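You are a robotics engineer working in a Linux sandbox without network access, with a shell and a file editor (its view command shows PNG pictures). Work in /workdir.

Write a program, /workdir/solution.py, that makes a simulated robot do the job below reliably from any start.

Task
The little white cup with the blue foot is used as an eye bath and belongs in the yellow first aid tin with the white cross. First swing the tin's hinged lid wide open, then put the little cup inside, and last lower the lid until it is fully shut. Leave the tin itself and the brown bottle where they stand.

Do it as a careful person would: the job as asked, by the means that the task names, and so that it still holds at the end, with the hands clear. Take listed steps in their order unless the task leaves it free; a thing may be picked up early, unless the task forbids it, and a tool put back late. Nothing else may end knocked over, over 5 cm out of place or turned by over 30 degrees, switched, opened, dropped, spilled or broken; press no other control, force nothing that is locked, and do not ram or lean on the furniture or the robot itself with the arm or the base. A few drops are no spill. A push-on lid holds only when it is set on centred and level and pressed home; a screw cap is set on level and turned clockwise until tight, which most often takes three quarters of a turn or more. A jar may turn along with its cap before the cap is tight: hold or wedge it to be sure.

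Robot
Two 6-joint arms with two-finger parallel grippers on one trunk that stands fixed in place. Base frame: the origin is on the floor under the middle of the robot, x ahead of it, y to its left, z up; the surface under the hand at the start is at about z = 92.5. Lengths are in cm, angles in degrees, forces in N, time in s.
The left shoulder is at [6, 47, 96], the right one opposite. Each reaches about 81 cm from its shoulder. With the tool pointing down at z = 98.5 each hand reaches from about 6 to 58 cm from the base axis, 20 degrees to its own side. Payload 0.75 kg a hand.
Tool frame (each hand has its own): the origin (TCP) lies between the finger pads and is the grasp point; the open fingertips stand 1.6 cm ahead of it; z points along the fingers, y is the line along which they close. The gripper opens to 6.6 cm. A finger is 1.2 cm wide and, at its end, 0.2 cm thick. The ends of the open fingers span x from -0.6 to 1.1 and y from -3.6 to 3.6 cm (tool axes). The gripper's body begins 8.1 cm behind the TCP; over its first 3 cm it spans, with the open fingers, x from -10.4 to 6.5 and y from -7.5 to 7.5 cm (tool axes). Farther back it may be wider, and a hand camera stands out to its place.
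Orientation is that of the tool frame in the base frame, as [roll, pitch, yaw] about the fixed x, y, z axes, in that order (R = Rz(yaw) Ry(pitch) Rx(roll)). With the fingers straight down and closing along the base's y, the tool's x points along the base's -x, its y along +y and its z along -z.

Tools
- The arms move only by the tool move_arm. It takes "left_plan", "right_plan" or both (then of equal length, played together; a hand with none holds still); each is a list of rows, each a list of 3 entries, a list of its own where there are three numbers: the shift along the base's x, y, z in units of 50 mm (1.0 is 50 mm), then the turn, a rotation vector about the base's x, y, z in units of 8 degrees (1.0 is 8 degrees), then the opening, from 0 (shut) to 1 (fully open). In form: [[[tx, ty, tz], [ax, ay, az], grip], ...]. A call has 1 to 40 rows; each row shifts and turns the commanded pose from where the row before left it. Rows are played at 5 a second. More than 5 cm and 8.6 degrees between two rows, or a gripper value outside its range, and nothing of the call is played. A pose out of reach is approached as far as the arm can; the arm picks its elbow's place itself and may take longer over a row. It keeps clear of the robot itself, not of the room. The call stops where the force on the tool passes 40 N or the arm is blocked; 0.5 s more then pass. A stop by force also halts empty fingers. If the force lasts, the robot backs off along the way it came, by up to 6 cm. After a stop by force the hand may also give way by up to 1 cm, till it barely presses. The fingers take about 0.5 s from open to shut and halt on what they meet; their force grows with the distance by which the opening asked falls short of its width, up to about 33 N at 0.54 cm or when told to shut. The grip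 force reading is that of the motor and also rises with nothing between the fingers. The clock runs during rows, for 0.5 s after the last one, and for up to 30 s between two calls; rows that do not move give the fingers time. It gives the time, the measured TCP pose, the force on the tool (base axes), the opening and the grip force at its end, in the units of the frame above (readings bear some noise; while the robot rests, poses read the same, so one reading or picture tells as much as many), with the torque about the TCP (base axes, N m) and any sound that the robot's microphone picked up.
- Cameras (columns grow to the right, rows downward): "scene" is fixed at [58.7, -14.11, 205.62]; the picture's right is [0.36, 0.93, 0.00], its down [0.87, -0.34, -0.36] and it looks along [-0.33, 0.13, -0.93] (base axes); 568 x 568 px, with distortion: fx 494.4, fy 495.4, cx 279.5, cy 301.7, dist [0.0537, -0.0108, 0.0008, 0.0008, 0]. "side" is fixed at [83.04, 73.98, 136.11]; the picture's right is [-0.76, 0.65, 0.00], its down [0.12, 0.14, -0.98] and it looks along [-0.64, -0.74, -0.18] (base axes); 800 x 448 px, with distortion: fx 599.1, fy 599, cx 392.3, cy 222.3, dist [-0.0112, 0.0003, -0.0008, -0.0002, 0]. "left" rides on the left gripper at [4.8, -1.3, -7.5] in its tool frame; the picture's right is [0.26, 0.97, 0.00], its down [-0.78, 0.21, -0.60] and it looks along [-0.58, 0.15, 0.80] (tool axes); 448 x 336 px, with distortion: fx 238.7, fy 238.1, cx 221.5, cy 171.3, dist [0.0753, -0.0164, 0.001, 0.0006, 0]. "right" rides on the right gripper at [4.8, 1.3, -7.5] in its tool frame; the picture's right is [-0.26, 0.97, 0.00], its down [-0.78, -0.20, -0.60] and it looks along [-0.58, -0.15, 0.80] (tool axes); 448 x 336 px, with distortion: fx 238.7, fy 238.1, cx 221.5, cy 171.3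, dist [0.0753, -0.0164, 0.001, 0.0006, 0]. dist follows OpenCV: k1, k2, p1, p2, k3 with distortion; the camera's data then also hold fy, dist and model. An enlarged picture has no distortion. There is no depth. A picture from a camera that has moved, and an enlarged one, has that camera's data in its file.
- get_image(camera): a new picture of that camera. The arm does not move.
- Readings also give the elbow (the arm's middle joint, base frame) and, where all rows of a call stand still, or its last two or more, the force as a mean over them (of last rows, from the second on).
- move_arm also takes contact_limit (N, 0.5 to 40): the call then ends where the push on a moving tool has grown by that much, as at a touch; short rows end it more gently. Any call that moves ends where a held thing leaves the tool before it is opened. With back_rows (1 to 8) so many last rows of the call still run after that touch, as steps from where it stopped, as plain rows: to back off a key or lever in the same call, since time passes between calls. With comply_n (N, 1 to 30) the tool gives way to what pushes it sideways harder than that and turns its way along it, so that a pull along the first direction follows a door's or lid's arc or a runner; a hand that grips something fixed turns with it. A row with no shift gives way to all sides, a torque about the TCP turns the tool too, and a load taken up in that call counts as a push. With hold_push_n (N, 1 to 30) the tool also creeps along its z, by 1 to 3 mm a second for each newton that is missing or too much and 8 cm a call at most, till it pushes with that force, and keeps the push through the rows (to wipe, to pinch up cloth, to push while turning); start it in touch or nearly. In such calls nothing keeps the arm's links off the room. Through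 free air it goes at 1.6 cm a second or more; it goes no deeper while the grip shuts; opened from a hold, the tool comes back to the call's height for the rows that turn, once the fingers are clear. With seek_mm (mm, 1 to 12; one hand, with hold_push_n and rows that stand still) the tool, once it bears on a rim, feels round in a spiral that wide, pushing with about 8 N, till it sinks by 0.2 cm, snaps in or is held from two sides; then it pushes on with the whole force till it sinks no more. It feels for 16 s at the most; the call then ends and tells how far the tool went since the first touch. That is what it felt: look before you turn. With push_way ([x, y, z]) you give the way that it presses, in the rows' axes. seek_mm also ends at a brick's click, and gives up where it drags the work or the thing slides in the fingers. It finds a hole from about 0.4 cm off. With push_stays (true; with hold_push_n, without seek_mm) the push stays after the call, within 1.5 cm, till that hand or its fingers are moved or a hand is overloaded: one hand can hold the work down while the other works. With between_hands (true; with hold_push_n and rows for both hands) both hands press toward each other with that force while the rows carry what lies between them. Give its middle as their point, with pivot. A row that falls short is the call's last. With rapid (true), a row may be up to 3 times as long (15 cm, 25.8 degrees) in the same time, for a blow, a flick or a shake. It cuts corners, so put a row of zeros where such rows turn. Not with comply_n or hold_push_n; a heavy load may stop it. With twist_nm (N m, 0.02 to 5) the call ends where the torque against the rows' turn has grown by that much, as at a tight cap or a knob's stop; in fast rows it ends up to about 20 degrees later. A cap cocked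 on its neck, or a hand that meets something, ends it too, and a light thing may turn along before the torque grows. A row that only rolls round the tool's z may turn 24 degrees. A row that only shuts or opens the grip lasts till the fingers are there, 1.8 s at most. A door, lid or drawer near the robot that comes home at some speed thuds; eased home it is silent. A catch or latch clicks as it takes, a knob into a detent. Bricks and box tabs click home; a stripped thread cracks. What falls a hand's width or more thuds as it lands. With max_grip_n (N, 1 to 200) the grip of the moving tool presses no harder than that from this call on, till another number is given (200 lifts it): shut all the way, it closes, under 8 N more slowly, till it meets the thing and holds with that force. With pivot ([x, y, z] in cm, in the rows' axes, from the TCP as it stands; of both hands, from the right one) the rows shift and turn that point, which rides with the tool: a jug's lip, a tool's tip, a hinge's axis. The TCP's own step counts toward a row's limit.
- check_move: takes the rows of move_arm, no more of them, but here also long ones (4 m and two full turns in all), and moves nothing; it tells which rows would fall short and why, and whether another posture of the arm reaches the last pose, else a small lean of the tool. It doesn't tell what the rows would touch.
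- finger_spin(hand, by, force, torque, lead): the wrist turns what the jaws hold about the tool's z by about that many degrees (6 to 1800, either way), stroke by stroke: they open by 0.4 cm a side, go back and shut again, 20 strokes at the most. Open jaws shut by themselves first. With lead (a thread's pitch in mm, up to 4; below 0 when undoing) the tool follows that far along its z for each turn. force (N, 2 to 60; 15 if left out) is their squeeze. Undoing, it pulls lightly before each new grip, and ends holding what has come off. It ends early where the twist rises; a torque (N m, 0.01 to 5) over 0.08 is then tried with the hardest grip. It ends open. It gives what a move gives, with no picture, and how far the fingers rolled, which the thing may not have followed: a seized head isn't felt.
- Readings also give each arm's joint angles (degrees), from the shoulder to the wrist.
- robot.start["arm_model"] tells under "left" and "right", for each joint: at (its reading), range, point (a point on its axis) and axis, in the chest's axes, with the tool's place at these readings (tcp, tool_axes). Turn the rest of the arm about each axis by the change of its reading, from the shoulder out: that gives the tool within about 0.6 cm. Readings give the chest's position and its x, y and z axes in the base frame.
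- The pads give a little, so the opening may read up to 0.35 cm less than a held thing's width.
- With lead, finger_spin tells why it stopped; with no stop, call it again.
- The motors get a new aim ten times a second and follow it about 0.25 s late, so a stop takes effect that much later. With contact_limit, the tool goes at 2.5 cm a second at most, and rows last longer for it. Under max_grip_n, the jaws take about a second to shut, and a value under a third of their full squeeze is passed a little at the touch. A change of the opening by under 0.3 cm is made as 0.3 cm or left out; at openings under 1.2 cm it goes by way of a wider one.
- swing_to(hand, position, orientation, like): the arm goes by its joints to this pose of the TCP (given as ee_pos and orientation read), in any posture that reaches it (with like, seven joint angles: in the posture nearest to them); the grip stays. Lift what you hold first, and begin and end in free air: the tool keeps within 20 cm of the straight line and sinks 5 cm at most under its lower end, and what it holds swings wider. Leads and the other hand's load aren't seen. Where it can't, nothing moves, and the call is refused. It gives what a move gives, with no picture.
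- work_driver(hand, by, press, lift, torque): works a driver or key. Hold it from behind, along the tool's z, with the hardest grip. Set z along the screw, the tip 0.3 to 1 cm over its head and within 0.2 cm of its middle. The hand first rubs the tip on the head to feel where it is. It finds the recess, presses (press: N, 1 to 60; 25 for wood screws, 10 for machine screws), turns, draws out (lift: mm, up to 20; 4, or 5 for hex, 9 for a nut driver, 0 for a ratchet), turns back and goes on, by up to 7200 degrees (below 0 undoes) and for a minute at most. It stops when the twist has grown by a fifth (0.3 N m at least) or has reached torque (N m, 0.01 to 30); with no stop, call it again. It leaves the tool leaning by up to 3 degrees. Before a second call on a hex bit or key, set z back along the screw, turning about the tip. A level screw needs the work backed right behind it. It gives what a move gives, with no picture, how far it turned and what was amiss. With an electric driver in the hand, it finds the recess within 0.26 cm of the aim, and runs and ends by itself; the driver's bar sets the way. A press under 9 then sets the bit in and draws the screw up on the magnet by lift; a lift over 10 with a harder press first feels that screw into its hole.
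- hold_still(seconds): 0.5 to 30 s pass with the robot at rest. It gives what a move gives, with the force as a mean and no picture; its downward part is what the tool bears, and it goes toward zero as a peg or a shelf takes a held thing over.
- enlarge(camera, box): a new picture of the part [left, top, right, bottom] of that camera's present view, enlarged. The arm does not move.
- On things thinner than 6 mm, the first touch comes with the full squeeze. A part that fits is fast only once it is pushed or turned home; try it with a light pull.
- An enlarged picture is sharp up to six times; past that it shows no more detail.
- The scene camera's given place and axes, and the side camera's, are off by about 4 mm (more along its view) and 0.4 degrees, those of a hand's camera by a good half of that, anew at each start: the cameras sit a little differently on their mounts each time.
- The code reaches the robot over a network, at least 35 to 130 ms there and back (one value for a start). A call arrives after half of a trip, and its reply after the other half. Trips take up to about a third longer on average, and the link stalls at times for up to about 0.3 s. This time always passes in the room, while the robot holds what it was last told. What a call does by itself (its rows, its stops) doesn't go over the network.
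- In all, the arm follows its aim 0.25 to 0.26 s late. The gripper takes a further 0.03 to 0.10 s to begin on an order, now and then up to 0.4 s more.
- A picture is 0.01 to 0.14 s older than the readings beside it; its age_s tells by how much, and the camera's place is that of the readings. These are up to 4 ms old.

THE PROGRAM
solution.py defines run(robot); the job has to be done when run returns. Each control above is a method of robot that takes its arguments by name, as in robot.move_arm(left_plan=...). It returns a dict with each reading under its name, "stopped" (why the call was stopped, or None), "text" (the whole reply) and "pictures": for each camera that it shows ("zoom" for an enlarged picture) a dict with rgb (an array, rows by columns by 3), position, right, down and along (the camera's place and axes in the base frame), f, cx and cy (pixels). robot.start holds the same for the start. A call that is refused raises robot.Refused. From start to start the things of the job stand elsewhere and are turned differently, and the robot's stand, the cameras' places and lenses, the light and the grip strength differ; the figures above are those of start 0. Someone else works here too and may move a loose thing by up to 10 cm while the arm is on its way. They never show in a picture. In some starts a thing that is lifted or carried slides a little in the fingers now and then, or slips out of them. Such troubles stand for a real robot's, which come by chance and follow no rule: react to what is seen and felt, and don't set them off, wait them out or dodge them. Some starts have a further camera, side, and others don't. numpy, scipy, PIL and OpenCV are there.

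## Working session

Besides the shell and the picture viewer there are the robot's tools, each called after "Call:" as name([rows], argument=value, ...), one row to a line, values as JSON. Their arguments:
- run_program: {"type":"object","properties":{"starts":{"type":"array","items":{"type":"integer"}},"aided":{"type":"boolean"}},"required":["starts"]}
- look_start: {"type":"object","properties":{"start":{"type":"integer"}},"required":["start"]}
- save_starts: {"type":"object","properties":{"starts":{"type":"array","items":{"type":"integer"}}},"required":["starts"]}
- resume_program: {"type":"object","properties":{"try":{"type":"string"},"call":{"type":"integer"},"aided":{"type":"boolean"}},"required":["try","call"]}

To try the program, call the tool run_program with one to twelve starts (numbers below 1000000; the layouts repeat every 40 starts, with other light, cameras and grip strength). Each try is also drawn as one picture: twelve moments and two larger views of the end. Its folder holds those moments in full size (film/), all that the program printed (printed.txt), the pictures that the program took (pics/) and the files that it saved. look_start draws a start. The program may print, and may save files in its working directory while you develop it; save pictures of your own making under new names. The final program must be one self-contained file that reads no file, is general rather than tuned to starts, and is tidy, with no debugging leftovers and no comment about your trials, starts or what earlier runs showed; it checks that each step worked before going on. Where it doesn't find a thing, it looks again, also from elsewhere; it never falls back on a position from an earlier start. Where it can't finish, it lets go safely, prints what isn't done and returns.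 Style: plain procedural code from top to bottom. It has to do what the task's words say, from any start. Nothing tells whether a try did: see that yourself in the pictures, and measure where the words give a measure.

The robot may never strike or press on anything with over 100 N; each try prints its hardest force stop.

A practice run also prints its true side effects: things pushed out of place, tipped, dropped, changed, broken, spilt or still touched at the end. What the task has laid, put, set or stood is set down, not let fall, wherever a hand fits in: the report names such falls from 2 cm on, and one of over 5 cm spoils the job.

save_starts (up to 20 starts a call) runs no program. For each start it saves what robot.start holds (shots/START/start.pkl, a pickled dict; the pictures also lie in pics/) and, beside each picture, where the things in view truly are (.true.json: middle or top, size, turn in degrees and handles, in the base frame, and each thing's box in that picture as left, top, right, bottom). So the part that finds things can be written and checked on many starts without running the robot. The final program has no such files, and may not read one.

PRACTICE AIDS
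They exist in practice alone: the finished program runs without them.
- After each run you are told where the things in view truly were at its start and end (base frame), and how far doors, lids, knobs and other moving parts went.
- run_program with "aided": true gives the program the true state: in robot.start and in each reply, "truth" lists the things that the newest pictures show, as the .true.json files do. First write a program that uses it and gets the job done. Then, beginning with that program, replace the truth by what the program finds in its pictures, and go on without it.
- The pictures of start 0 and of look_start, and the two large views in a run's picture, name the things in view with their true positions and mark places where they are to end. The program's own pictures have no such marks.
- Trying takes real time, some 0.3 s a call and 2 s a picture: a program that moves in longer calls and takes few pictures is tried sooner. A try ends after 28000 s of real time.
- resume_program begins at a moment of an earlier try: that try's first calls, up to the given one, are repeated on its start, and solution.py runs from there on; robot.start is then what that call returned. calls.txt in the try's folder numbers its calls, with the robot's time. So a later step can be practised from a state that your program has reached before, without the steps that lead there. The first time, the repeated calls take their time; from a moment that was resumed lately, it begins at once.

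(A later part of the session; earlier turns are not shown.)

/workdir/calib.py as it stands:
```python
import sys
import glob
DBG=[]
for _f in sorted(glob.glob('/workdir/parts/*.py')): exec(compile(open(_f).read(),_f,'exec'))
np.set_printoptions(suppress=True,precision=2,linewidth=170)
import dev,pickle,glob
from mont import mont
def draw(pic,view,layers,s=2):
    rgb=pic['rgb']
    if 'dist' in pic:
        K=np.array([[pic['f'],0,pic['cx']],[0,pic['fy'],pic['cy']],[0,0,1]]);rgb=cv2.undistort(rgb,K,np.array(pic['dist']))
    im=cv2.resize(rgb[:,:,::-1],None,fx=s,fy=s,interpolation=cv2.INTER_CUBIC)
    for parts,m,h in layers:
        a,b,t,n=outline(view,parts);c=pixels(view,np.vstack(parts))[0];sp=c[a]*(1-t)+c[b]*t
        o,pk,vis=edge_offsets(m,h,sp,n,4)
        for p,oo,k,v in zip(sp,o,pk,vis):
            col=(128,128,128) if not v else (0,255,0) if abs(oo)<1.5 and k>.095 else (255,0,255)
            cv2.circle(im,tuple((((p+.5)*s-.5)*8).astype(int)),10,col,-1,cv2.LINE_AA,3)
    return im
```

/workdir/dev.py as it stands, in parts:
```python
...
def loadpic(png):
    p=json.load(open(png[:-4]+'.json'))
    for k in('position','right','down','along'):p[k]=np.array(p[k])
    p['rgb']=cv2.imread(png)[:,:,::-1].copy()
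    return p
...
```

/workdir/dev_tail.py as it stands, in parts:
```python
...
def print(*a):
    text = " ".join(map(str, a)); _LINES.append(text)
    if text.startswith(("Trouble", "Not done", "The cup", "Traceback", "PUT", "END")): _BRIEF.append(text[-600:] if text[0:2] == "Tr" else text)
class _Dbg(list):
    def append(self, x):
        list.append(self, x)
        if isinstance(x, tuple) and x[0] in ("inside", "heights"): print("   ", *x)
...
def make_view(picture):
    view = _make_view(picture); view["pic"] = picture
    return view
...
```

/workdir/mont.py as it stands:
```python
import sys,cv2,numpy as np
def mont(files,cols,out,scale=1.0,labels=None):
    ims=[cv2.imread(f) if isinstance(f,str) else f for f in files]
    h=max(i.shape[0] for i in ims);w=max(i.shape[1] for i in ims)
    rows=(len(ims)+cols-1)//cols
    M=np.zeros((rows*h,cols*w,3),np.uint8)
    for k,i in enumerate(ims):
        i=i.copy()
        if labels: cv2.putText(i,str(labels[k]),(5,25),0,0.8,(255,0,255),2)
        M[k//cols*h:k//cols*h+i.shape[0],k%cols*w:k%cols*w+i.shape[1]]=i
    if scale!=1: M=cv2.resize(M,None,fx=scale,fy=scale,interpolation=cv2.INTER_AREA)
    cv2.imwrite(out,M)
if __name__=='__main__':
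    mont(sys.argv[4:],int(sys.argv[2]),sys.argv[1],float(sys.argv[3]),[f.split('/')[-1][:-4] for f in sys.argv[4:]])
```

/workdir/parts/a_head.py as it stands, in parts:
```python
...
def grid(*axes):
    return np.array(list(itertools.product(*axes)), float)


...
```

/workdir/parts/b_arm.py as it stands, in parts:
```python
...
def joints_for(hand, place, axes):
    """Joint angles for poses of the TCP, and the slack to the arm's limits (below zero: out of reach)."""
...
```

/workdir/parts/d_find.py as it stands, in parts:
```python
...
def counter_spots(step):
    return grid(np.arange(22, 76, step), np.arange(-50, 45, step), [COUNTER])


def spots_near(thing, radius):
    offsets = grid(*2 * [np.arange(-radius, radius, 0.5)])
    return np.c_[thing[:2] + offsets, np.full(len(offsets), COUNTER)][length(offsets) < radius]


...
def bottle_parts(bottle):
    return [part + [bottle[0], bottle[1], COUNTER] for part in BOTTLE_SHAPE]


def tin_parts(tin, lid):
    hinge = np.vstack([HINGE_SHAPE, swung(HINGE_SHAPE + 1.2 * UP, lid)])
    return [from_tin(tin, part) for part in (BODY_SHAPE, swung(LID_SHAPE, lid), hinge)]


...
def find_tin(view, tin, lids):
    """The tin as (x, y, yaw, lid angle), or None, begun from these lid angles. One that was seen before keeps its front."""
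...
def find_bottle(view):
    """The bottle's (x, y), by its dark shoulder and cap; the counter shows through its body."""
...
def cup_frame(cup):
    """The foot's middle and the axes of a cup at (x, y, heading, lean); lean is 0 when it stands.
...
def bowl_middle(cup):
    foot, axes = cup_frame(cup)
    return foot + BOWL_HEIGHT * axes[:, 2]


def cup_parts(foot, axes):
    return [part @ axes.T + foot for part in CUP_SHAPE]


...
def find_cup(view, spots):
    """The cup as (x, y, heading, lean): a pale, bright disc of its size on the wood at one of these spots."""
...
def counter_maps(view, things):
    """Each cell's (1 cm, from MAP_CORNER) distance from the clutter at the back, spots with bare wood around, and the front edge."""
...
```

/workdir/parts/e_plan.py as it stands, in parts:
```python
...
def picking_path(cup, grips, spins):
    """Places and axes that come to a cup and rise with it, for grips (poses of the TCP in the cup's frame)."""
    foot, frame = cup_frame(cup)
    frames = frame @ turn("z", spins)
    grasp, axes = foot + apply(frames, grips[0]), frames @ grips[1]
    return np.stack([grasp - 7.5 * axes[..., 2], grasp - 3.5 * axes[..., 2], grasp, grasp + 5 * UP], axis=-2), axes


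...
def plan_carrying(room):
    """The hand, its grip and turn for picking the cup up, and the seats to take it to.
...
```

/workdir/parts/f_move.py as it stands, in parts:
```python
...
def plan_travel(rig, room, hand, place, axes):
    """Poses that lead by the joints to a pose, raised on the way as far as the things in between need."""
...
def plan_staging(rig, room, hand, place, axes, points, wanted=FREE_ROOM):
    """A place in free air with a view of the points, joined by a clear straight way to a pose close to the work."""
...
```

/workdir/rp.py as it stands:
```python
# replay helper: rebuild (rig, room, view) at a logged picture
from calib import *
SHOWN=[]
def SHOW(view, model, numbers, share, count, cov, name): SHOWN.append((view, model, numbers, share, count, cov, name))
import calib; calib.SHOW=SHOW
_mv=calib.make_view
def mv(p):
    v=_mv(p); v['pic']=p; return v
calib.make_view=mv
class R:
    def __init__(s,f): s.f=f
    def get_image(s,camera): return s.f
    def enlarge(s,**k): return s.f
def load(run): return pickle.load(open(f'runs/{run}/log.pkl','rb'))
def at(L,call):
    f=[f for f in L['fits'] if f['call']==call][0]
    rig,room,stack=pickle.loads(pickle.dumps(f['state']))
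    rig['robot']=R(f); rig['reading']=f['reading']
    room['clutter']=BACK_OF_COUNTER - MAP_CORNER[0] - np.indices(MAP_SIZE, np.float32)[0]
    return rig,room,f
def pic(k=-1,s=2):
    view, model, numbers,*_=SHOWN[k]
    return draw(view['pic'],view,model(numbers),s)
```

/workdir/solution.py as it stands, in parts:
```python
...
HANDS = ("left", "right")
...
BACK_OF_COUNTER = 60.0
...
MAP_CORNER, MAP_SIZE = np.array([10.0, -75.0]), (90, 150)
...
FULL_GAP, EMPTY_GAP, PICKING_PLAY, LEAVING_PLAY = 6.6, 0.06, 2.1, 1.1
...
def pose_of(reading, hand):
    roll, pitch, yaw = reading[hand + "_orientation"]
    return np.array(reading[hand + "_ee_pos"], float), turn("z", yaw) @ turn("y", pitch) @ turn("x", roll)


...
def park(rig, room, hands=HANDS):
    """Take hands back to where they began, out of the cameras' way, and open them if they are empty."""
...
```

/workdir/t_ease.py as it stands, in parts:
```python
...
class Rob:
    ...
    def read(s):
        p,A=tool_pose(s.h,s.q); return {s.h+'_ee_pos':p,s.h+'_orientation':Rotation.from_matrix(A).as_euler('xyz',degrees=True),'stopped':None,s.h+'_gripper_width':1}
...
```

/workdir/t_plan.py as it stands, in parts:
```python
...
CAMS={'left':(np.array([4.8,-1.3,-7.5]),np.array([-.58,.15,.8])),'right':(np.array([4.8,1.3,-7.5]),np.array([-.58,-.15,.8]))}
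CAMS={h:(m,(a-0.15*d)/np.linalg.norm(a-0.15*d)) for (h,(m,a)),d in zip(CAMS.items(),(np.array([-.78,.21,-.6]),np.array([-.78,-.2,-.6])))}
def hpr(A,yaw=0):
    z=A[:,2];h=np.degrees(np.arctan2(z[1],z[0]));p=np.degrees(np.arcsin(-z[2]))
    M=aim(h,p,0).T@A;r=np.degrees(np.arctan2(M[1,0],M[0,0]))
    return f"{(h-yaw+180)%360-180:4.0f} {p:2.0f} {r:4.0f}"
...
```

View /workdir/runs/027_start336/film.png

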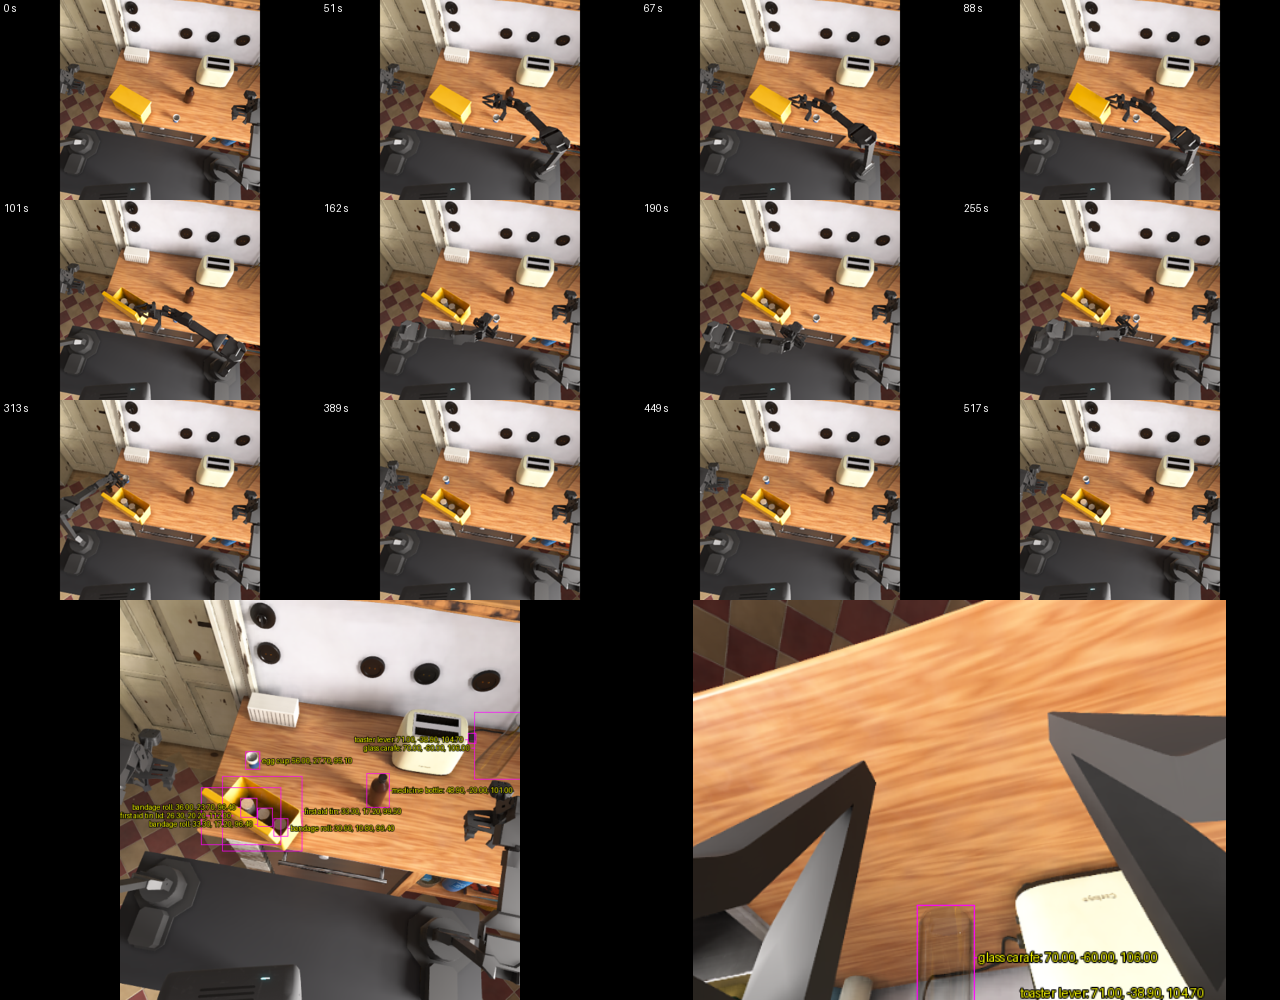

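```bash
cd /workdir; export OMP_NUM_THREADS=1; cat dev_tail.py; sed -n '160,186p' runs/027_start336/calls.txt | tr '\n' ';'; cat > t_336.py <<'E'
from rp import *
from t_plan import hpr
R_='runs/027_start336/pics/'
for n in ('000','158','174','180','200','203'):
    p=dev.loadpic(R_+n+'_left.png'); C=np.array([p['right'],p['down'],p['along']]).T
    M=np.array([[0.26,0.97,0.0],[-0.78,0.21,-0.60],[-0.58,0.15,0.80]]).T
    U,_,V=np.linalg.svd(C@M.T); A=U@V; P=p['position']-A@[4.8,-1.3,-7.5]
    print(n,P,hpr(A),joints_for('left',P,A))
scene=calib.make_view(dev.loadpic(R_+'275_scene.png'))
tin=calib.find_tin(scene,np.array([34,17,-22.]),(0,25,50,75,98)); print(tin)
bottle=calib.find_bottle(scene); cup=calib.find_cup(scene,counter_spots(0.6)); print(bottle,cup)
room={"tin":tin[:3],"lid":tin[3],"bottle":bottle,"cup":cup,"shift":np.zeros(3),"slack":2.3,"failures":[]}
things=tin_parts(tin[:3],tin[3])+bottle_parts(bottle)+cup_parts(*cup_frame(cup))
room["clutter"],room["free spots"],room["edge"]=counter_maps(scene,things)
pickle.dump(room,open('room336.pkl','wb'))
hand,grip,spin,seats=plan_carrying(room); P,A=picking_path(cup,grip,spin); print(hand,grip[2],P,hpr(A),joints_for(hand,P,A),len(seats))
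E
python3 t_336.py
```

```text
# ======================= development logging (not in the final program)
import builtins, functools, pickle, traceback, time as _time
np.set_printoptions(suppress=True, precision=2, linewidth=200)
_LINES, _BRIEF = [], []
def print(*a):
    text = " ".join(map(str, a)); _LINES.append(text)
    if text.startswith(("Trouble", "Not done", "The cup", "Traceback", "PUT", "END")): _BRIEF.append(text[-600:] if text[0:2] == "Tr" else text)
class _Dbg(list):
    def append(self, x):
        list.append(self, x)
        if isinstance(x, tuple) and x[0] in ("inside", "heights"): print("   ", *x)
DBG = _Dbg()
LOG = {"n": 0, "truth": {}, "moves": [], "fits": [], "calls": 0, "last": None, "all": []}
_make_view = make_view
def make_view(picture):
    view = _make_view(picture); view["pic"] = picture
    return view
def SHOW(view, model, numbers, share, count, cov, name):
    if numbers is None: return
    pic = view["pic"]; rgb = pic["rgb"]
    if pic.get("dist") is not None:
        rgb = cv2.undistort(rgb, np.array([[pic["f"], 0, pic["cx"]], [0, pic["fy"], pic["cy"]], [0, 0, 1]]), np.array(pic["dist"]))
    im = np.ascontiguousarray(rgb[:, :, ::-1]); per = []
    for parts, m, h in model(numbers):
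        a, b, t, n = outline(view, parts); c = pixels(view, np.vstack(parts))[0]; sp = c[a] * (1 - t) + c[b] * t
        o, pk, vis = edge_offsets(m, h, sp, n, 4)
        per.append(f"{np.sum(vis & (abs(o) < 1.5) & (pk > .095))}/{vis.sum()}")
        for p, oo, k, v in zip(sp, o, pk, vis):
            if np.abs(p).max() < 2000:
                col = (128, 128, 128) if not v else (0, 255, 0) if abs(oo) < 1.5 and k > .095 else (255, 0, 255)
                cv2.circle(im, tuple((p * 8).astype(int).tolist()), 8, col, -1, cv2.LINE_AA, 3)
    LOG["n"] += 1
    cv2.imwrite(f"fit{LOG['n']:02d}_{name}.jpg", im)
    print(f"  FIT {LOG['n']} {name} {np.asarray(numbers)} share {share:.2f} {' '.join(per)} sd {np.sqrt(np.diag(cov)).round(1)} #{LOG['calls']}")
class _Robot:
    def __init__(self, robot): self.r = robot; self.start = robot.start; self.Refused = robot.Refused; LOG["last"] = {k: v for k, v in robot.start.items() if k not in ("pictures", "truth")}
    def __getattr__(self, name):
        def call(**kw):
            LOG["calls"] += 1
            out = getattr(self.r, name)(**kw)
            LOG["all"] = out.get("truth") or []
            for t in LOG["all"]:
                key = t["name"]
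                if "lid" in key: val, tol = (t["now"],), [20 if 16 < t["now"] < 85 else 1.5]
                elif key == "egg cup": val, tol = (*t["centre"], t.get("tilt") or 0), [2.5, 2.5, 2.5, 8]
                elif key in ("first aid tin", "medicine bottle"): val, tol = (*t["centre"], t.get("tilt") or 0, t["yaw"] if "tin" in key else 0), [.25, .25, .15, .9, 1.5]
                else: continue
                old = LOG["truth"].get(key)
                if old is None or (np.abs(np.subtract(old, val)) > (tol if name == "move_arm" and "creep" in _STACK else 0.05)).any():
                    if not (key == "egg cup" and name != "move_arm" and "set_cup_down" in _STACK): print("    TRUE", key, val, f"#{LOG['calls']}")
                    LOG["truth"][key] = val
            if name == "move_arm":
                LOG["last"] = {k: v for k, v in out.items() if k not in ("pictures", "truth")}
                LOG["moves"].append((kw, dict(LOG["last"], truth=out.get("truth"), call=LOG["calls"])))
                extra = [l for l in out["text"].split("\n") if l and not l.startswith(("time", "left_", "right_", "chest", "left joints allow", "right joints allow", "stops so far"))]
                if extra or out["stopped"]: print("    NOTE", out["time"], out["stopped"], " / ".join(extra)[:300], f"#{LOG['calls']}")
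                LOG["time"] = out.get("time")
            if name in ("get_image", "enlarge"):
                LOG["fits"].append(dict({k: v for k, v in out.items() if k != "text"}, reading=LOG["last"], call=LOG["calls"], state=LOG.get("state", lambda: None)()))
            return out
        return call
def _on_roll():
    cup = [t for t in LOG["all"] if t["name"] == "egg cup"]; rolls = [t for t in LOG["all"] if t["name"] == "bandage roll"]
    if not cup: return "?"
    c = np.array(cup[0]["centre"]); text = f"cup z {c[2]} tilt {cup[0].get('tilt')}"
    if rolls:
        r = min(rolls, key=lambda t: length(c[:2] - t["centre"][:2])); text += f" off {c[:2] - r['centre'][:2]} roll tilts {[t.get('tilt') for t in rolls]}"
    return text
_STACK = []
def _trace(name):
    f = globals()[name]
    def g(*a, **k):
        n0 = len(LOG["moves"]); d0 = len(DBG); t0 = _time.process_time(); _STACK.append(name)
        if name in _TOP: LOG["state"] = lambda: pickle.loads(pickle.dumps(({k: v for k, v in a[0].items() if k not in ("robot", "reading")}, {k: v for k, v in a[1].items() if k != "clutter"}, list(_STACK))))
        before = _on_roll() if name == "set_gap" else ""
        try: out = f(*a, **k)
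        except Unfinished as e:
            print(f"{name} RAISED {e} t={LOG.get('time')} #{LOG['calls']}", DBG[d0:] if name.startswith("plan") else ""); raise
        finally: _STACK.pop()
        txt = ""
        if name in ("plan_opening", "plan_shutting"): txt = f"cost {DBG[-1]:.1f} {min(DBG[d0:-1], key=lambda d: d[-2])}"
        if name == "plan_look": txt = f"cost {DBG[-1]:.1f} {out[0]} {out[1]} {_hpr(out[2])}"
        if name == "plan_carrying":
            z = out[1][1][:, 2]; LOG["grip"] = f"{out[0]} w{out[1][2]} p{np.degrees(np.arctan2(-z[2], z[0])):.0f} s{np.degrees(np.arcsin(-out[1][1][2, 1])):.0f}"
            txt = f"cost {DBG[-1]:.1f} {LOG['grip']} spin {out[2]} seats {len(out[3])} {out[3][0][0]}"
        if name == "plan_lowering":
            if "plan_carrying" in _STACK: return out
            txt = f"cost {out[0]:.1f} {DBG[-1][2][2:]} foot {out[3][0][-1]}"; LOG["put"] = out[0]
        if name == "plan_setting_down": return out
        if name == "plan_staging": txt = f"offset {out - a[3]} room {clearance(a[1], np.vstack([placed(tips_of(a[0], a[2]), out, a[4]), arm_balls(a[2], out, a[4])]), a[1]['lid'])[0]:.1f}"
        if name == "creep":
            ax = np.broadcast_to(a[3], (len(a[2]), 3, 3))[-1]; off = off_by(a[0], a[1], *reading_for(a[0], a[1], a[2][-1], ax))
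            txt = f"off {off:.2f} at {a[2][-1]} {_hpr(ax)}"
            if len(a[2]) == 1 and a[4] < 1.6 and a[5] in (0.4, 0.5) and off < 0.5: return out
        if name == "travel": txt = f"{a[2]} off {off_by(a[0], a[2], a[3], a[4]):.2f} at {a[3]} {_hpr(a[4])}"
        if name == "set_gap":
            txt = f"{out}"
            if "set_cup_down" in _STACK: print(f"PUT {LOG.get('grip')} c{LOG['put']:.1f} {before} -> {_on_roll()}")
        if name == "survey": r = a[1]; txt = f"tin {r['tin']} lid {r['lid']:.1f} cup {r['cup']} inside {r['cup inside']} bottle {r['bottle']} spots {len(r['free spots'])} edge {r['edge']}"
        print(f"{'' if name in _TOP else ' '}{name} t={LOG.get('time')} #{LOG['calls']} +{len(LOG['moves']) - n0} cpu {_time.process_time() - t0:.0f} {txt}")
        return out
    globals()[name] = g
def _hpr(A):
    z = A[:, 2]; h = np.degrees(np.arctan2(z[1], z[0])); p = np.degrees(np.arcsin(np.clip(-z[2], -1, 1)))
    M = aim(h, p, 0).T @ A
    return f"hpr({h:.0f},{p:.0f},{np.degrees(np.arctan2(M[1, 0], M[0, 0])):.0f})"
_TOP = "survey open_lid pick_cup set_cup_down shut_lid".split()
for _n in list(globals()):
    if _n in _TOP + "creep travel set_gap".split() or _n.startswith("plan_") and _n != "plan_travel": _trace(_n)
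_run = run
def run(robot):
    try: _run(_Robot(robot))
    except Exception: print(traceback.format_exc())
    print(f"END t={LOG.get('time')} calls {LOG['calls']} cpu {_time.process_time():.0f}")
    open("log.txt", "w").write("\n".join(_LINES) + "\n"); builtins.print("\n".join(_BRIEF[-12:]))
    pickle.dump({k: LOG[k] for k in ("moves", "fits")}, open("log.pkl", "wb"))
160 266.9 s move_arm;161 267.6 s move_arm;162 282.1 s move_arm;163 288.5 s move_arm;164 289.6 s move_arm;165 290.3 s move_arm;166 291.3 s move_arm;167 292.0 s move_arm;168 292.8 s move_arm;169 293.5 s move_arm;170 294.3 s move_arm;171 295.3 s move_arm;172 296.0 s move_arm;173 296.8 s move_arm;174 297.5 s move_arm;175 298.3 s move_arm;176 299.0 s move_arm;177 299.1 s get_image;178 300.1 s move_arm;179 300.9 s move_arm;180 300.9 s get_image;181 302.4 s move_arm;182 303.8 s move_arm;183 305.2 s move_arm;184 306.5 s move_arm;185 307.9 s move_arm;186 309.2 s move_arm;000 [ 30.1  47.  115.7]  167 89  167 (array([  0. , -19.2,  90.9,   0.1, 108.9,   0. ]), np.float64(3.279853173620868))
158 [ 25.8 -10.3 102.3]  -29 40 -180 (array([-82.6,  30.9,  65.8,  46.4,  58.2, 110.2]), np.float64(6.464152527309366))
174 [ 32.  -12.8  96.8]  -29 41 -180 (array([-76.3,  41.6,  57.2,  44.2,  52.4, 114.5]), np.float64(4.533986186285205))
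180 [ 32.2 -12.9 101. ]  -28 41 -179 (array([-76.2,  41.5,  49.1,  40.3,  59.1, 121.4]), np.float64(3.0012503327975395))
200 [ 56.5  28.4 100.6]  -44 40  180 (array([ -11.6,   12.2,   98.7,  -48. ,   33.2, -115.5]), np.float64(4.293196627922963))
203 [56.5 28.6 98.6]  -43 40 -180 (array([ -11.5,   13.5,  100.9,  -51.7,   30.6, -111.1]), np.float64(3.652638131923454))
[ 33.5  17.2 -24.4 100. ]
[ 48.5 -20. ] NoneTraceback (most recent call last):
  File "/workdir/t_336.py", line 13, in <module>
    things=tin_parts(tin[:3],tin[3])+bottle_parts(bottle)+cup_parts(*cup_frame(cup))
                                                                     ~~~~~~~~~^^^^^
  File "/workdir/parts/d_find.py", line 188, in cup_frame
    axes = turn("z", cup[2]) @ turn("y", cup[3])
                     ~~~^^^
TypeError: 'NoneType' object is not subscriptable
```

```bash
cd /workdir; export OMP_NUM_THREADS=1; python3 - <<'E'
s=open('t_336.py').read()
s=s.replace("cup=calib.find_cup(scene,counter_spots(0.6))","cup=calib.find_cup(scene,spots_near(np.array([56,28.]),6))")
s+='''
st=pickle.load(open('shots/16/start.pkl','rb'))
from t_plan import CAMS
rig={"reading":st,"held":None,"cameras":CAMS}
stg=plan_staging(rig,room,hand,P[0],A,bowl_middle(room["cup"]) + grid((-3.5, 3.5), (-3.5, 3.5), (-4.5, 2.0)))
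print(stg,joints_for(hand,stg,A))
for p,a in plan_travel(rig,room,hand,stg,A)[::3]: print(p,hpr(a),*joints_for(hand,p,a))
'''
open('t_336.py','w').write(s)
E
python3 t_336.py
```

```text
000 [ 30.1  47.  115.7]  167 89  167 (array([  0. , -19.2,  90.9,   0.1, 108.9,   0. ]), np.float64(3.279853173620868))
158 [ 25.8 -10.3 102.3]  -29 40 -180 (array([-82.6,  30.9,  65.8,  46.4,  58.2, 110.2]), np.float64(6.464152527309366))
174 [ 32.  -12.8  96.8]  -29 41 -180 (array([-76.3,  41.6,  57.2,  44.2,  52.4, 114.5]), np.float64(4.533986186285205))
180 [ 32.2 -12.9 101. ]  -28 41 -179 (array([-76.2,  41.5,  49.1,  40.3,  59.1, 121.4]), np.float64(3.0012503327975395))
200 [ 56.5  28.4 100.6]  -44 40  180 (array([ -11.6,   12.2,   98.7,  -48. ,   33.2, -115.5]), np.float64(4.293196627922963))
203 [56.5 28.6 98.6]  -43 40 -180 (array([ -11.5,   13.5,  100.9,  -51.7,   30.6, -111.1]), np.float64(3.652638131923454))
[ 33.5  17.2 -24.4 100. ]
[ 48.5 -20. ] [57.7 29.1 37.5 85.6]
left 0.6 [[ 60.2  36.1 100.5]
 [ 59.6  32.6  98.7]
 [ 59.   29.5  97.2]
 [ 59.   29.5 102.2]] -100 26  -93 (array([[  6.7,  53. ,  36.9, -62.8, 104.6,   4.8],
       [  3.2,  50. ,  46.1, -62.2,  98.7,   8.7],
       [  0.1,  48.8,  51.4, -62.4,  94.1,  10.9],
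       [  0.1,  47.1,  44.8, -63.1,  97.8,   3.6]]), array([1.2, 2.5, 3.4, 2.3])) 3
[ 46.   40.9 101.6] (array([ 15. ,  21.8,  90.1, -56. , 100.5,  28.4]), np.float64(5.380574565695174))
[ 30.1  47.  115.8] -180 90 -180 [ -0.1 -19.2  90.8  -0.  108.8  -0.2] 3.290749429185148
[ 32.4  45.3 113.4] -122 81 -118 [  2.  -13.4  90.7  -7.9 107.7   3.8] 3.5863104127772694
[ 34.6  43.9 111.2] -119 72 -112 [  4.2  -7.6  90.6 -15.8 106.5   7.9] 3.881871396369405
[ 35.6  43.3 110.3] -117 68 -109 [  5.1  -5.1  90.6 -19.3 106.    9.7] 4.0112847914688174
[ 36.3  42.9 109.6] -117 65 -108 [  5.8  -3.2  90.5 -21.8 105.6  10.9] 4.103963993174904
[ 36.9  42.5 109. ] -116 62 -106 [  6.5  -1.4  90.5 -24.3 105.2  12.2] 4.196643194881009
[ 37.6  42.2 108.3] -115 59 -105 [  7.1   0.4  90.5 -26.7 104.8  13.5] 4.28932239658711
[ 38.3  41.9 107.7] -114 56 -104 [  7.8   2.2  90.4 -29.2 104.5  14.7] 4.382001598293201
[ 39.   41.6 107.1] -113 53 -102 [  8.5   4.   90.4 -31.7 104.1  16. ] 4.474680799999298
[ 39.7  41.4 106.6] -111 51 -101 [  9.1   5.8  90.4 -34.2 103.7  17.3] 4.567360001705396
[ 40.4  41.2 106. ] -110 48 -100 [  9.8   7.7  90.3 -36.7 103.4  18.5] 4.660039203411493
[ 41.4  40.9 105.2] -109 44  -98 [ 10.7  10.2  90.3 -40.1 102.8  20.3] 4.789452598510898
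[ 43.6  40.7 103.4] -104 35  -95 [ 12.9  16.   90.2 -48.1 101.7  24.3] 5.085013582103038
[ 46.   40.9 101.6] -100 26  -93 [ 15.   21.8  90.1 -56.  100.5  28.4] 5.380574565695174
```

```bash
cd /workdir; python3 mont.py m.png 3 1.0 runs/027_start336/film/08_313s.png runs/027_start336/film/09_389s.png runs/027_start336/film/10_449s.png runs/027_start336/pics/275_scene.png runs/027_start336/pics/292_scene.png runs/027_start336/pics/001_scene.png
```

```text
(no output)
```

View /workdir/m.png

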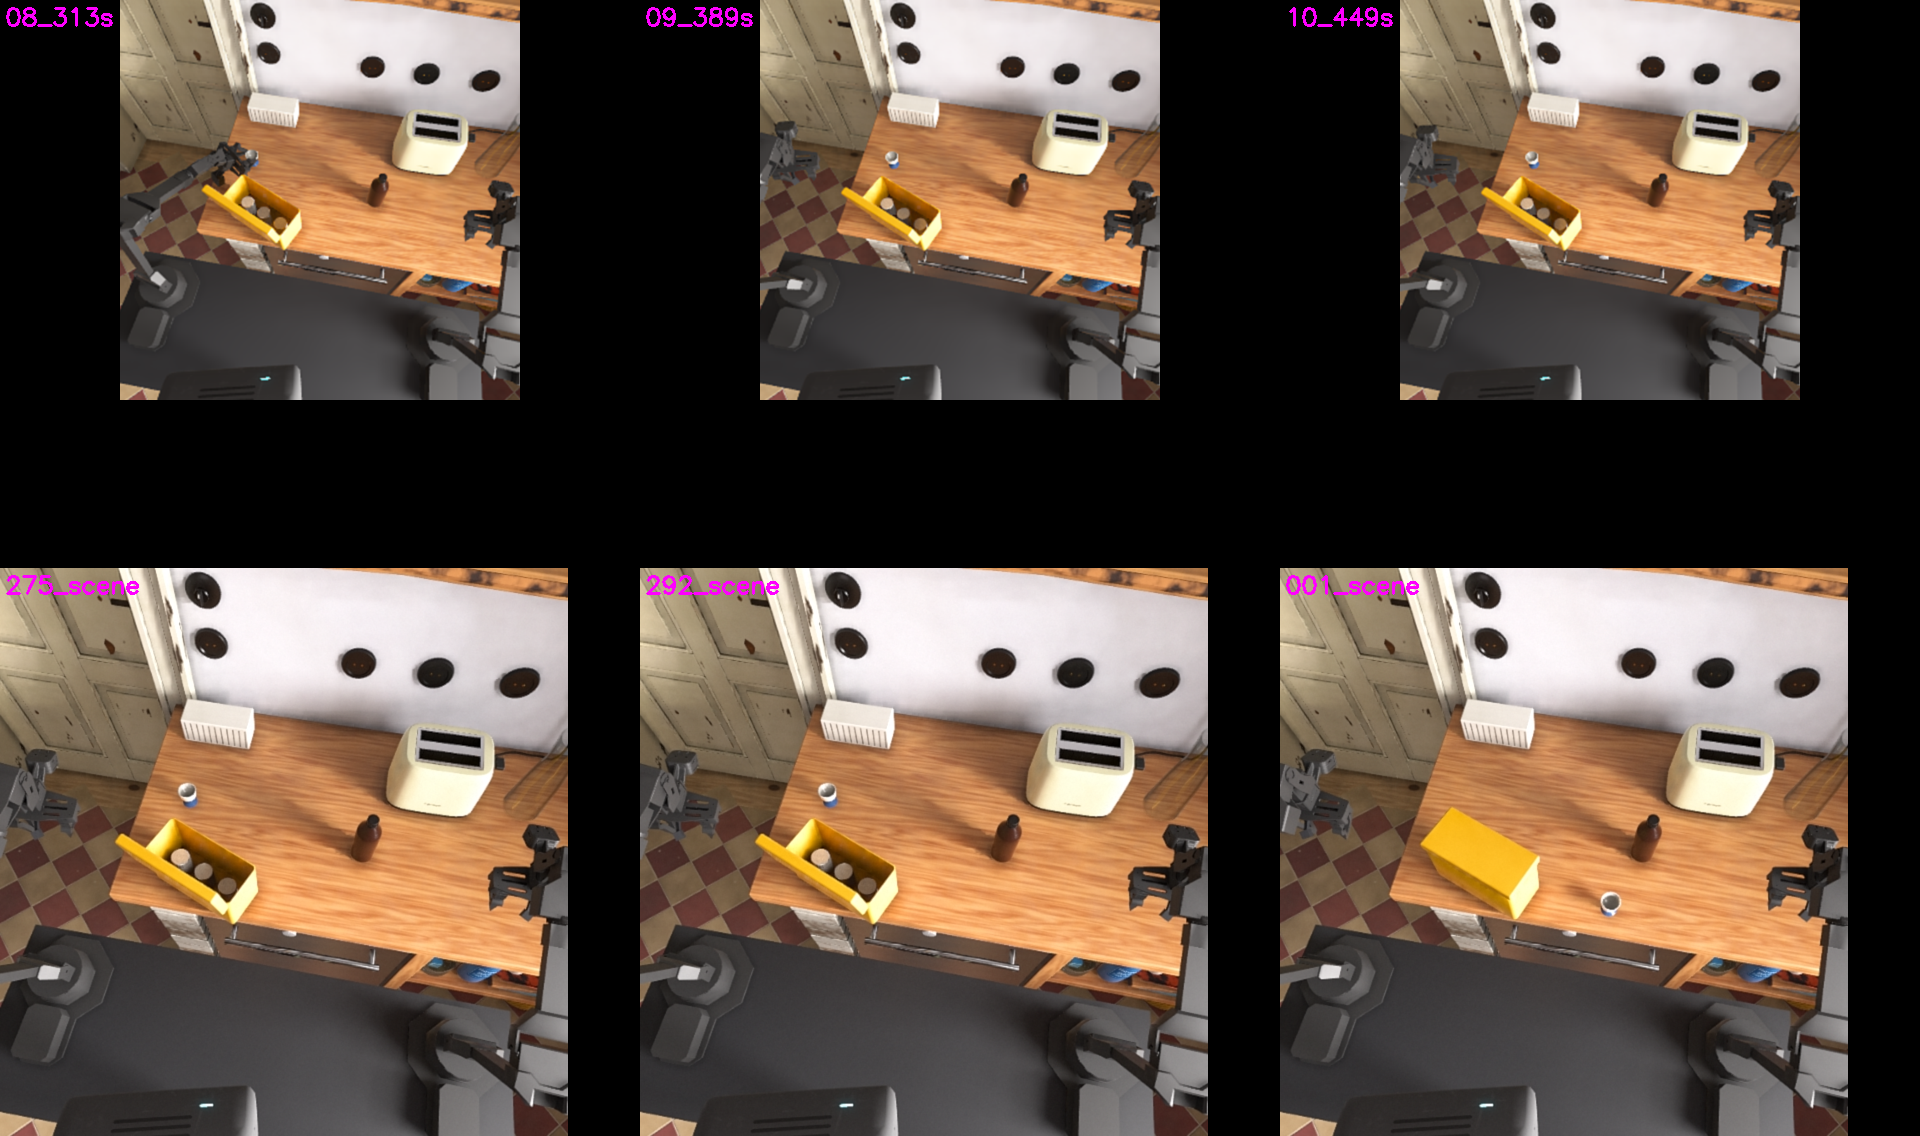

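```bash
cd /workdir; cat > exp_336.py <<'E'


def run(robot):
    np.set_printoptions(suppress=True, precision=1, linewidth=200)
    st = robot.start
    def show(r):
        P, A = pose_of(r, "left")
        print(r["time"], P, np.array(r["left_joint angles"]), joints_for("left", P, A)[0], r["left_force"], r.get("stopped"))
        extra = [l for l in r.get("text", "").split("\n") if l and not l.startswith(("time", "left_", "right_", "chest"))]
        print("    ", " / ".join(extra)[:400])
    show(st)
    class R:
        Refused = robot.Refused
        start = {"left_ee_pos": [30.05, 47.01, 115.78], "left_orientation": [179.9, -0.4, -179.9]}
        def move_arm(self, **kw):
            r = robot.move_arm(**kw); print(len(kw["left_plan"]), "rows"); show(r); return r
    rig = {"robot": R(), "reading": st, "gaps": dict.fromkeys(HANDS, FULL_GAP), "held": None, "hand": "left", "at work": False, "error": np.zeros(6), "sighting": None}
    room = {"tin": np.array([33.5, 17.2, -23.0]), "lid": 99.0, "bottle": np.array([48.9, -20.0]), "cup": np.array([56, 27.7, 0, 0]),
            "clutter": BACK_OF_COUNTER - MAP_CORNER[0] - np.indices(MAP_SIZE, np.float32)[0], "edge": 26.0, "shift": np.zeros(3), "slack": 2.3, "failures": []}
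    try:
        print(st["arm_model"]["left"])
    except Exception as e:
        print(e)
    for p, a in plan_travel(rig, room, "left", *pose_of(R.start, "left"))[:12:2]:
        print("plan", p, joints_for("left", p, a)[0])
    for _ in range(2):
        try:
            park(rig, room, ["left"])
        except Unfinished as e:
            print("Trouble", e)
E
cat old/clean2.py exp_336.py > solution.py
```

```text
(no output)
```

Call:
resume_program(try="027_start336", call=235)

```text
start 336: the program ran to its end; ended at 390 s after 7 calls; force stops 1, the hardest at 40 N; side effects: none; picture: runs/028_start336/film.png
truly, at the start (base frame, cm): first aid tin lid middle [34.4, 17.1, 107.8], turned to -0.0 degrees (shut 0.0, open 100.0); egg cup middle [32.1, -13.7, 95.1], turned -4.0 degrees; first aid tin middle [34.3, 17.2, 99.5], turned 68.0 degrees; medicine bottle middle [48.9, -20.0, 101.0], turned -90.0 degrees; toaster lever middle [71.0, -38.9, 104.7], slid to -0.0 (shut 0.0, open 7.2); glass carafe middle [70.0, -60.0, 106.0], turned -90.0 degrees
truly, at the end (base frame, cm): first aid tin lid middle [26.3, 20.2, 112.0], turned to 99.4 degrees (shut 0.0, open 100.0); egg cup middle [56.0, 27.7, 95.1], turned 7.0 degrees; first aid tin middle [33.3, 17.2, 99.5], turned 67.0 degrees; bandage roll middle [36.0, 23.7, 96.4]; bandage roll middle [33.3, 17.2, 96.4]; medicine bottle middle [48.9, -20.0, 101.0], turned -90.0 degrees; bandage roll middle [30.6, 10.8, 96.4]; toaster lever middle [71.0, -38.9, 104.7], slid to -0.0 (shut 0.0, open 7.2); glass carafe middle [70.0, -60.0, 106.0], turned -90.0 degrees
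truly, parts that move: first aid tin lid turns from 0 (shut) to 100 (open) degrees: -0 at the start, -0 to 99.4 on the way, 99.4 at the end; toaster lever slides from 0 (shut) to 72 (open) mm: -0 at the start, -0 to -0 on the way, -0 at the end; dishwasher program dial turns from 0 (shut) to 240 (open) degrees: 0 at the start, 0 to 0 on the way, 0 at the end; kitchen light switch turns from 0 (shut) to 90 (open) degrees: 0 at the start, 0 to 0 on the way, 0 at the end
7.1 [ 57.8  34.2 121.8] [ 15.2   4.2   0.   70.7 175.4 -50.4 -46.4] [ -15.2    4.2   70.8    4.7   50.3 -133.8] [17.9, -5.4, 8.7] None
     left hand out of reach, approached as far as the arm can: row 1 (row 1: joint 4 at its end (1 is at the shoulder); short by 0.5 cm and 4.0 degrees) / left joints allow a turn about the tool's z of: [130.0, -220.0] / stops so far: 1, the hardest at 40 N
31 rows
379.3 [ 52.6  37.2 121.2] [ 13.4  -3.3   0.   76.8 175.7 -59.5 -64.7] [ -13.5   -3.3   76.8    4.4   59.5 -115.5] [16.2, -5.6, 9.6] None
     left hand out of reach, approached as far as the arm can: row 4 (row 4: joint 4 at its end (1 is at the shoulder); short by 2.2 cm and 6.0 degrees) / left joints allow a turn about the tool's z of: [110.0, -240.0] / stops so far: 1, the hardest at 40 N
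28 rows
381.8 [ 45.9  40.2 119.9] [ 11.8 -12.3   0.   85.  175.5 -69.1 -85.3] [-11.8 -12.3  85.1   4.6  69.  -94.8] [13.2, -3.7, 9.7] None
     left hand out of reach, approached as far as the arm can: row 5 (row 5: joint 4 at its end (1 is at the shoulder); short by 1.9 cm and 5.0 degrees) / left joints allow a turn about the tool's z of: [90.0, -260.0] / stops so far: 1, the hardest at 40 N
Trouble the left arm doesn't get where it should
25 rows
384.5 [ 42.5  42.1 118.2] [  10.1  -14.3    0.    86.8  175.3  -78.2 -106.8] [-10.1 -14.3  86.8   4.7  78.2 -73.2] [13.5, -3.7, 9.2] None
     left hand out of reach, approached as far as the arm can: row 6 (row 6: joint 4 at its end (1 is at the shoulder); short by 0.5 cm and 2.0 degrees) / left joints allow a turn about the tool's z of: [60.0, -280.0] / stops so far: 1, the hardest at 40 N
22 rows
387.3 [ 38.7  44.1 117.2] [   7.7  -16.     0.    87.7  175.6  -88.1 -128.3] [ -7.7 -16.   87.8   4.5  88.  -51.7] [10.6, -2.5, 6.8] None
     left hand out of reach, approached as far as the arm can: row 7 (row 7: joint 4 at its end (1 is at the shoulder); short by 0.7 cm and 3.0 degrees) / left joints allow a turn about the tool's z of: [40.0, -300.0] / stops so far: 1, the hardest at 40 N
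16 rows
390.2 [ 34.2  45.7 116.2] [   6.   -17.7    0.    89.2  175.3  -99.2 -153.6] [ -6.  -17.8  89.3   4.7  99.1 -26.4] [11.4, -1.8, 10.2] None
     left hand out of reach, approached as far as the arm can: row 8 (row 8: joint 4 at its end (1 is at the shoulder); short by 0.4 cm and 3.0 degrees) / left joints allow a turn about the tool's z of: [20.0, -320.0] / stops so far: 1, the hardest at 40 N
Trouble the left arm doesn't get where it should
```

```bash
cd /workdir; cp old/clean2.py solution.py
export OMP_NUM_THREADS=1; cat > t_flip.py <<'E'
import pickle,glob,numpy as np
np.set_printoptions(suppress=True,precision=0,linewidth=200)
for f in sorted(glob.glob('runs/02*/log.pkl')+glob.glob('runs/019*/log.pkl')):
    L=pickle.load(open(f,'rb')); out=[]
    for h in ('left','right'):
        J=np.array([m[1][h+'_joint angles'] for m in L['moves']])
        k=J[:,5].argmin(); out.append(f"{h} min bend {J[k,5]:.0f} max|twist| {np.abs(J[:,4]).max():.0f} max|roll| {np.abs(J[:,6]).max():.0f}")
    print(f,*out)
E
python3 t_flip.py; head -c 1500 runs/028_start336/printed.txt
```

```text
runs/019_start40/log.pkl left min bend 37 max|twist| 88 max|roll| 163 right min bend 31 max|twist| 54 max|roll| 92
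runs/019_start41/log.pkl left min bend 46 max|twist| 80 max|roll| 154 right min bend 43 max|twist| 34 max|roll| 153
runs/019_start42/log.pkl left min bend 49 max|twist| 23 max|roll| 100 right min bend 35 max|twist| 106 max|roll| 160
runs/019_start46/log.pkl left min bend 46 max|twist| 127 max|roll| 164 right min bend 48 max|twist| 28 max|roll| 153
runs/019_start51/log.pkl left min bend 35 max|twist| 109 max|roll| 145 right min bend 24 max|twist| 72 max|roll| 115
runs/019_start54/log.pkl left min bend 54 max|twist| 99 max|roll| 159 right min bend 26 max|twist| 68 max|roll| 159
runs/019_start63/log.pkl left min bend 34 max|twist| 83 max|roll| 165 right min bend 109 max|twist| 0 max|roll| 0
runs/019_start65/log.pkl left min bend 47 max|twist| 78 max|roll| 149 right min bend 53 max|twist| 46 max|roll| 92
runs/019_start69/log.pkl left min bend 21 max|twist| 154 max|roll| 149 right min bend 46 max|twist| 85 max|roll| 145
runs/019_start70/log.pkl left min bend 25 max|twist| 111 max|roll| 161 right min bend 31 max|twist| 80 max|roll| 158
runs/019_start75/log.pkl left min bend 40 max|twist| 105 max|roll| 164 right min bend 74 max|twist| 3 max|roll| 136
runs/019_start77/log.pkl left min bend 48 max|twist| 89 max|roll| 162 right min bend 109 max|twist| 0 max|roll| 0
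runs/020_start123/log.pkl left min bend 36 max|twist| 80 max|roll| 86 right min bend 42 max|twist| 75 max|roll| 144
runs/020_start124/log.pkl left min bend 56 max|twist| 79 max|roll| 87 right min bend 27 max|twist| 115 max|roll| 163
runs/020_start125/log.pkl left min bend 71 max|twist| 56 max|roll| 99 right min bend 53 max|twist| 66 max|roll| 157
runs/020_start129/log.pkl left min bend 73 max|twist| 76 max|roll| 153 right min bend 25 max|twist| 141 max|roll| 154
runs/020_start130/log.pkl left min bend 47 max|twist| 26 max|roll| 100 right min bend 36 max|twist| 110 max|roll| 156
runs/020_start132/log.pkl left min bend 48 max|twist| 74 max|roll| 120 right min bend 34 max|twist| 118 max|roll| 161
runs/020_start133/log.pkl left min bend 109 max|twist| 0 max|roll| 0 right min bend 95 max|twist| 71 max|roll| 121
runs/020_start135/log.pkl left min bend 51 max|twist| 86 max|roll| 130 right min bend 109 max|twist| 0 max|roll| 0
runs/020_start136/log.pkl left min bend 45 max|twist| 57 max|roll| 158 right min bend 32 max|twist| 108 max|roll| 160
runs/020_start137/log.pkl left min bend 56 max|twist| 40 max|roll| 138 right min bend 49 max|twist| 90 max|roll| 163
runs/020_start138/log.pkl left min bend 27 max|twist| 11 max|roll| 150 right min bend 29 max|twist| 118 max|roll| 167
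runs/020_start140/log.pkl left min bend 78 max|twist| 54 max|roll| 91 right min bend 26 max|twist| 136 max|roll| 158
runs/022_start129/log.pkl left min bend 52 max|twist| 76 max|roll| 110 right min bend 25 max|twist| 142 max|roll| 164
runs/022_start133/log.pkl left min bend 36 max|twist| 91 max|roll| 154 right min bend 27 max|twist| 81 max|roll| 153
runs/022_start142/log.pkl left min bend 32 max|twist| 79 max|roll| 49 right min bend 54 max|twist| 95 max|roll| 157
runs/022_start146/log.pkl left min bend 59 max|twist| 86 max|roll| 108 right min bend 48 max|twist| 6 max|roll| 159
runs/022_start147/log.pkl left min bend 80 max|twist| 84 max|roll| 108 right min bend 39 max|twist| 80 max|roll| 137
runs/022_start148/log.pkl left min bend 63 max|twist| 87 max|roll| 145 right min bend 63 max|twist| 108 max|roll| 152
runs/022_start151/log.pkl left min bend 44 max|twist| 91 max|roll| 161 right min bend 35 max|twist| 3 max|roll| 133
runs/022_start152/log.pkl left min bend 24 max|twist| 126 max|roll| 106 right min bend 46 max|twist| 92 max|roll| 138
runs/022_start154/log.pkl left min bend 68 max|twist| 51 max|roll| 88 right min bend 25 max|twist| 130 max|roll| 97
runs/022_start158/log.pkl left min bend 28 max|twist| 141 max|roll| 160 right min bend 46 max|twist| 83 max|roll| 153
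runs/022_start159/log.pkl left min bend 39 max|twist| 99 max|roll| 159 right min bend 30 max|twist| 79 max|roll| 153
runs/022_start51/log.pkl left min bend 34 max|twist| 107 max|roll| 51 right min bend 36 max|twist| 61 max|roll| 159
runs/023_start240/log.pkl left min bend 35 max|twist| 89 max|roll| 127 right min bend 28 max|twist| 58 max|roll| 92
runs/023_start248/log.pkl left min bend 57 max|twist| 97 max|roll| 164 right min bend 37 max|twist| 75 max|roll| 141
runs/023_start251/log.pkl left min bend 36 max|twist| 107 max|roll| 94 right min bend 27 max|twist| 68 max|roll| 157
runs/023_start253/log.pkl left min bend 43 max|twist| 85 max|roll| 95 right min bend 50 max|twist| 33 max|roll| 134
runs/023_start258/log.pkl left min bend 30 max|twist| 37 max|roll| 134 right min bend 29 max|twist| 119 max|roll| 164
runs/023_start263/log.pkl left min bend 30 max|twist| 82 max|roll| 163 right min bend 109 max|twist| 0 max|roll| 0
runs/023_start266/log.pkl left min bend 40 max|twist| 86 max|roll| 147 right min bend 74 max|twist| 2 max|roll| 100
runs/023_start273/log.pkl left min bend 72 max|twist| 57 max|roll| 61 right min bend 34 max|twist| 146 max|roll| 159
runs/023_start274/log.pkl left min bend 65 max|twist| 60 max|roll| 129 right min bend 27 max|twist| 125 max|roll| 163
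runs/023_start276/log.pkl left min bend 109 max|twist| 0 max|roll| 0 right min bend 58 max|twist| 80 max|roll| 154
runs/023_start278/log.pkl left min bend 27 max|twist| 138 max|roll| 59 right min bend 48 max|twist| 80 max|roll| 129
runs/023_start279/log.pkl left min bend 39 max|twist| 100 max|roll| 161 right min bend 34 max|twist| 77 max|roll| 116
372.2 [ 68.9  27.1 110.7] [ 18.3  27.3   0.   60.2 175.5 -34.5 -13.4] [ -18.3   27.3   60.2    4.4   34.5 -166.7] [-23.9, 7.8, -9.3] None
     left hand out of reach, approached as far as the arm can: row 1 (row 1: joint 4 at its end (1 is at the shoulder); short by 2.0 cm and 2.0 degrees) / left joints allow a turn about the tool's z of: [160.0, -180.0] / stops so far: 1, the hardest at 40 N
{'at': [0.08, -19.19, 0.0, 90.87, 0.02, 108.86, 0.16], 'range': [[-175.0, 175.0], [-104.0, 70.0], [0.0, 0.0], [2.0, 178.0], [-175.0, 175.0], [-105.0, 126.0], [-175.0, 175.0]], 'point': [[6.0, 47.0, -4.8], [6.0, 47.0, 0.0], [6.0, 47.0, 0.0], [1.76, 47.01, 30.29], [20.75, 46.98, 36.58], [30.24, 46.97, 39.72], [30.14, 46.96, 29.24]], 'axis': [[0.0, 0.0, -1.0], [0.0013, 1.0, 0.0], [0.0, 0.0, 0.0], [0.0013, 1.0, 0.0], [-0.9493, 0.0013, -0.3143], [0.0015, 1.0, -0.0004], [0.0094, 0.0004, 1.0]], 'slides': [False, False, False, False, False, False, False], 'tcp': [30.06, 46.96, 19.74], 'tool_axes': [[-1.0, -0.0022, 0.0086], [-0.0022, 1.0, -0.0003], [-0.0086, -0.0004, -1.0]]}
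plan [ 68.9  27.1 110.7] [ -18.3   27.3   60.2    4.4   34.5 -166.7]
plan [ 63.9  30.7 117. ] [ -16.6   15.5   65.9    4.    41.5 -151. ]
plan [ 57.9  34.2 122.1] [ -14.9    3.7   71.7    3.6   48.5 -135.3]
plan [ 51.1  37.4 125.8] [ -13.2   -8.2   77.4    3.2   55.5 -119.6]
plan [ 47.5  38.9 127.1] [ -12.3  -14.1   80.3    3.    59.  -111.7]
plan [ 46.4  39.5 126.8] [ -11.8  -15.4   81.2    2.9   61.2 -106.8]
40 rows
376.3 [
```

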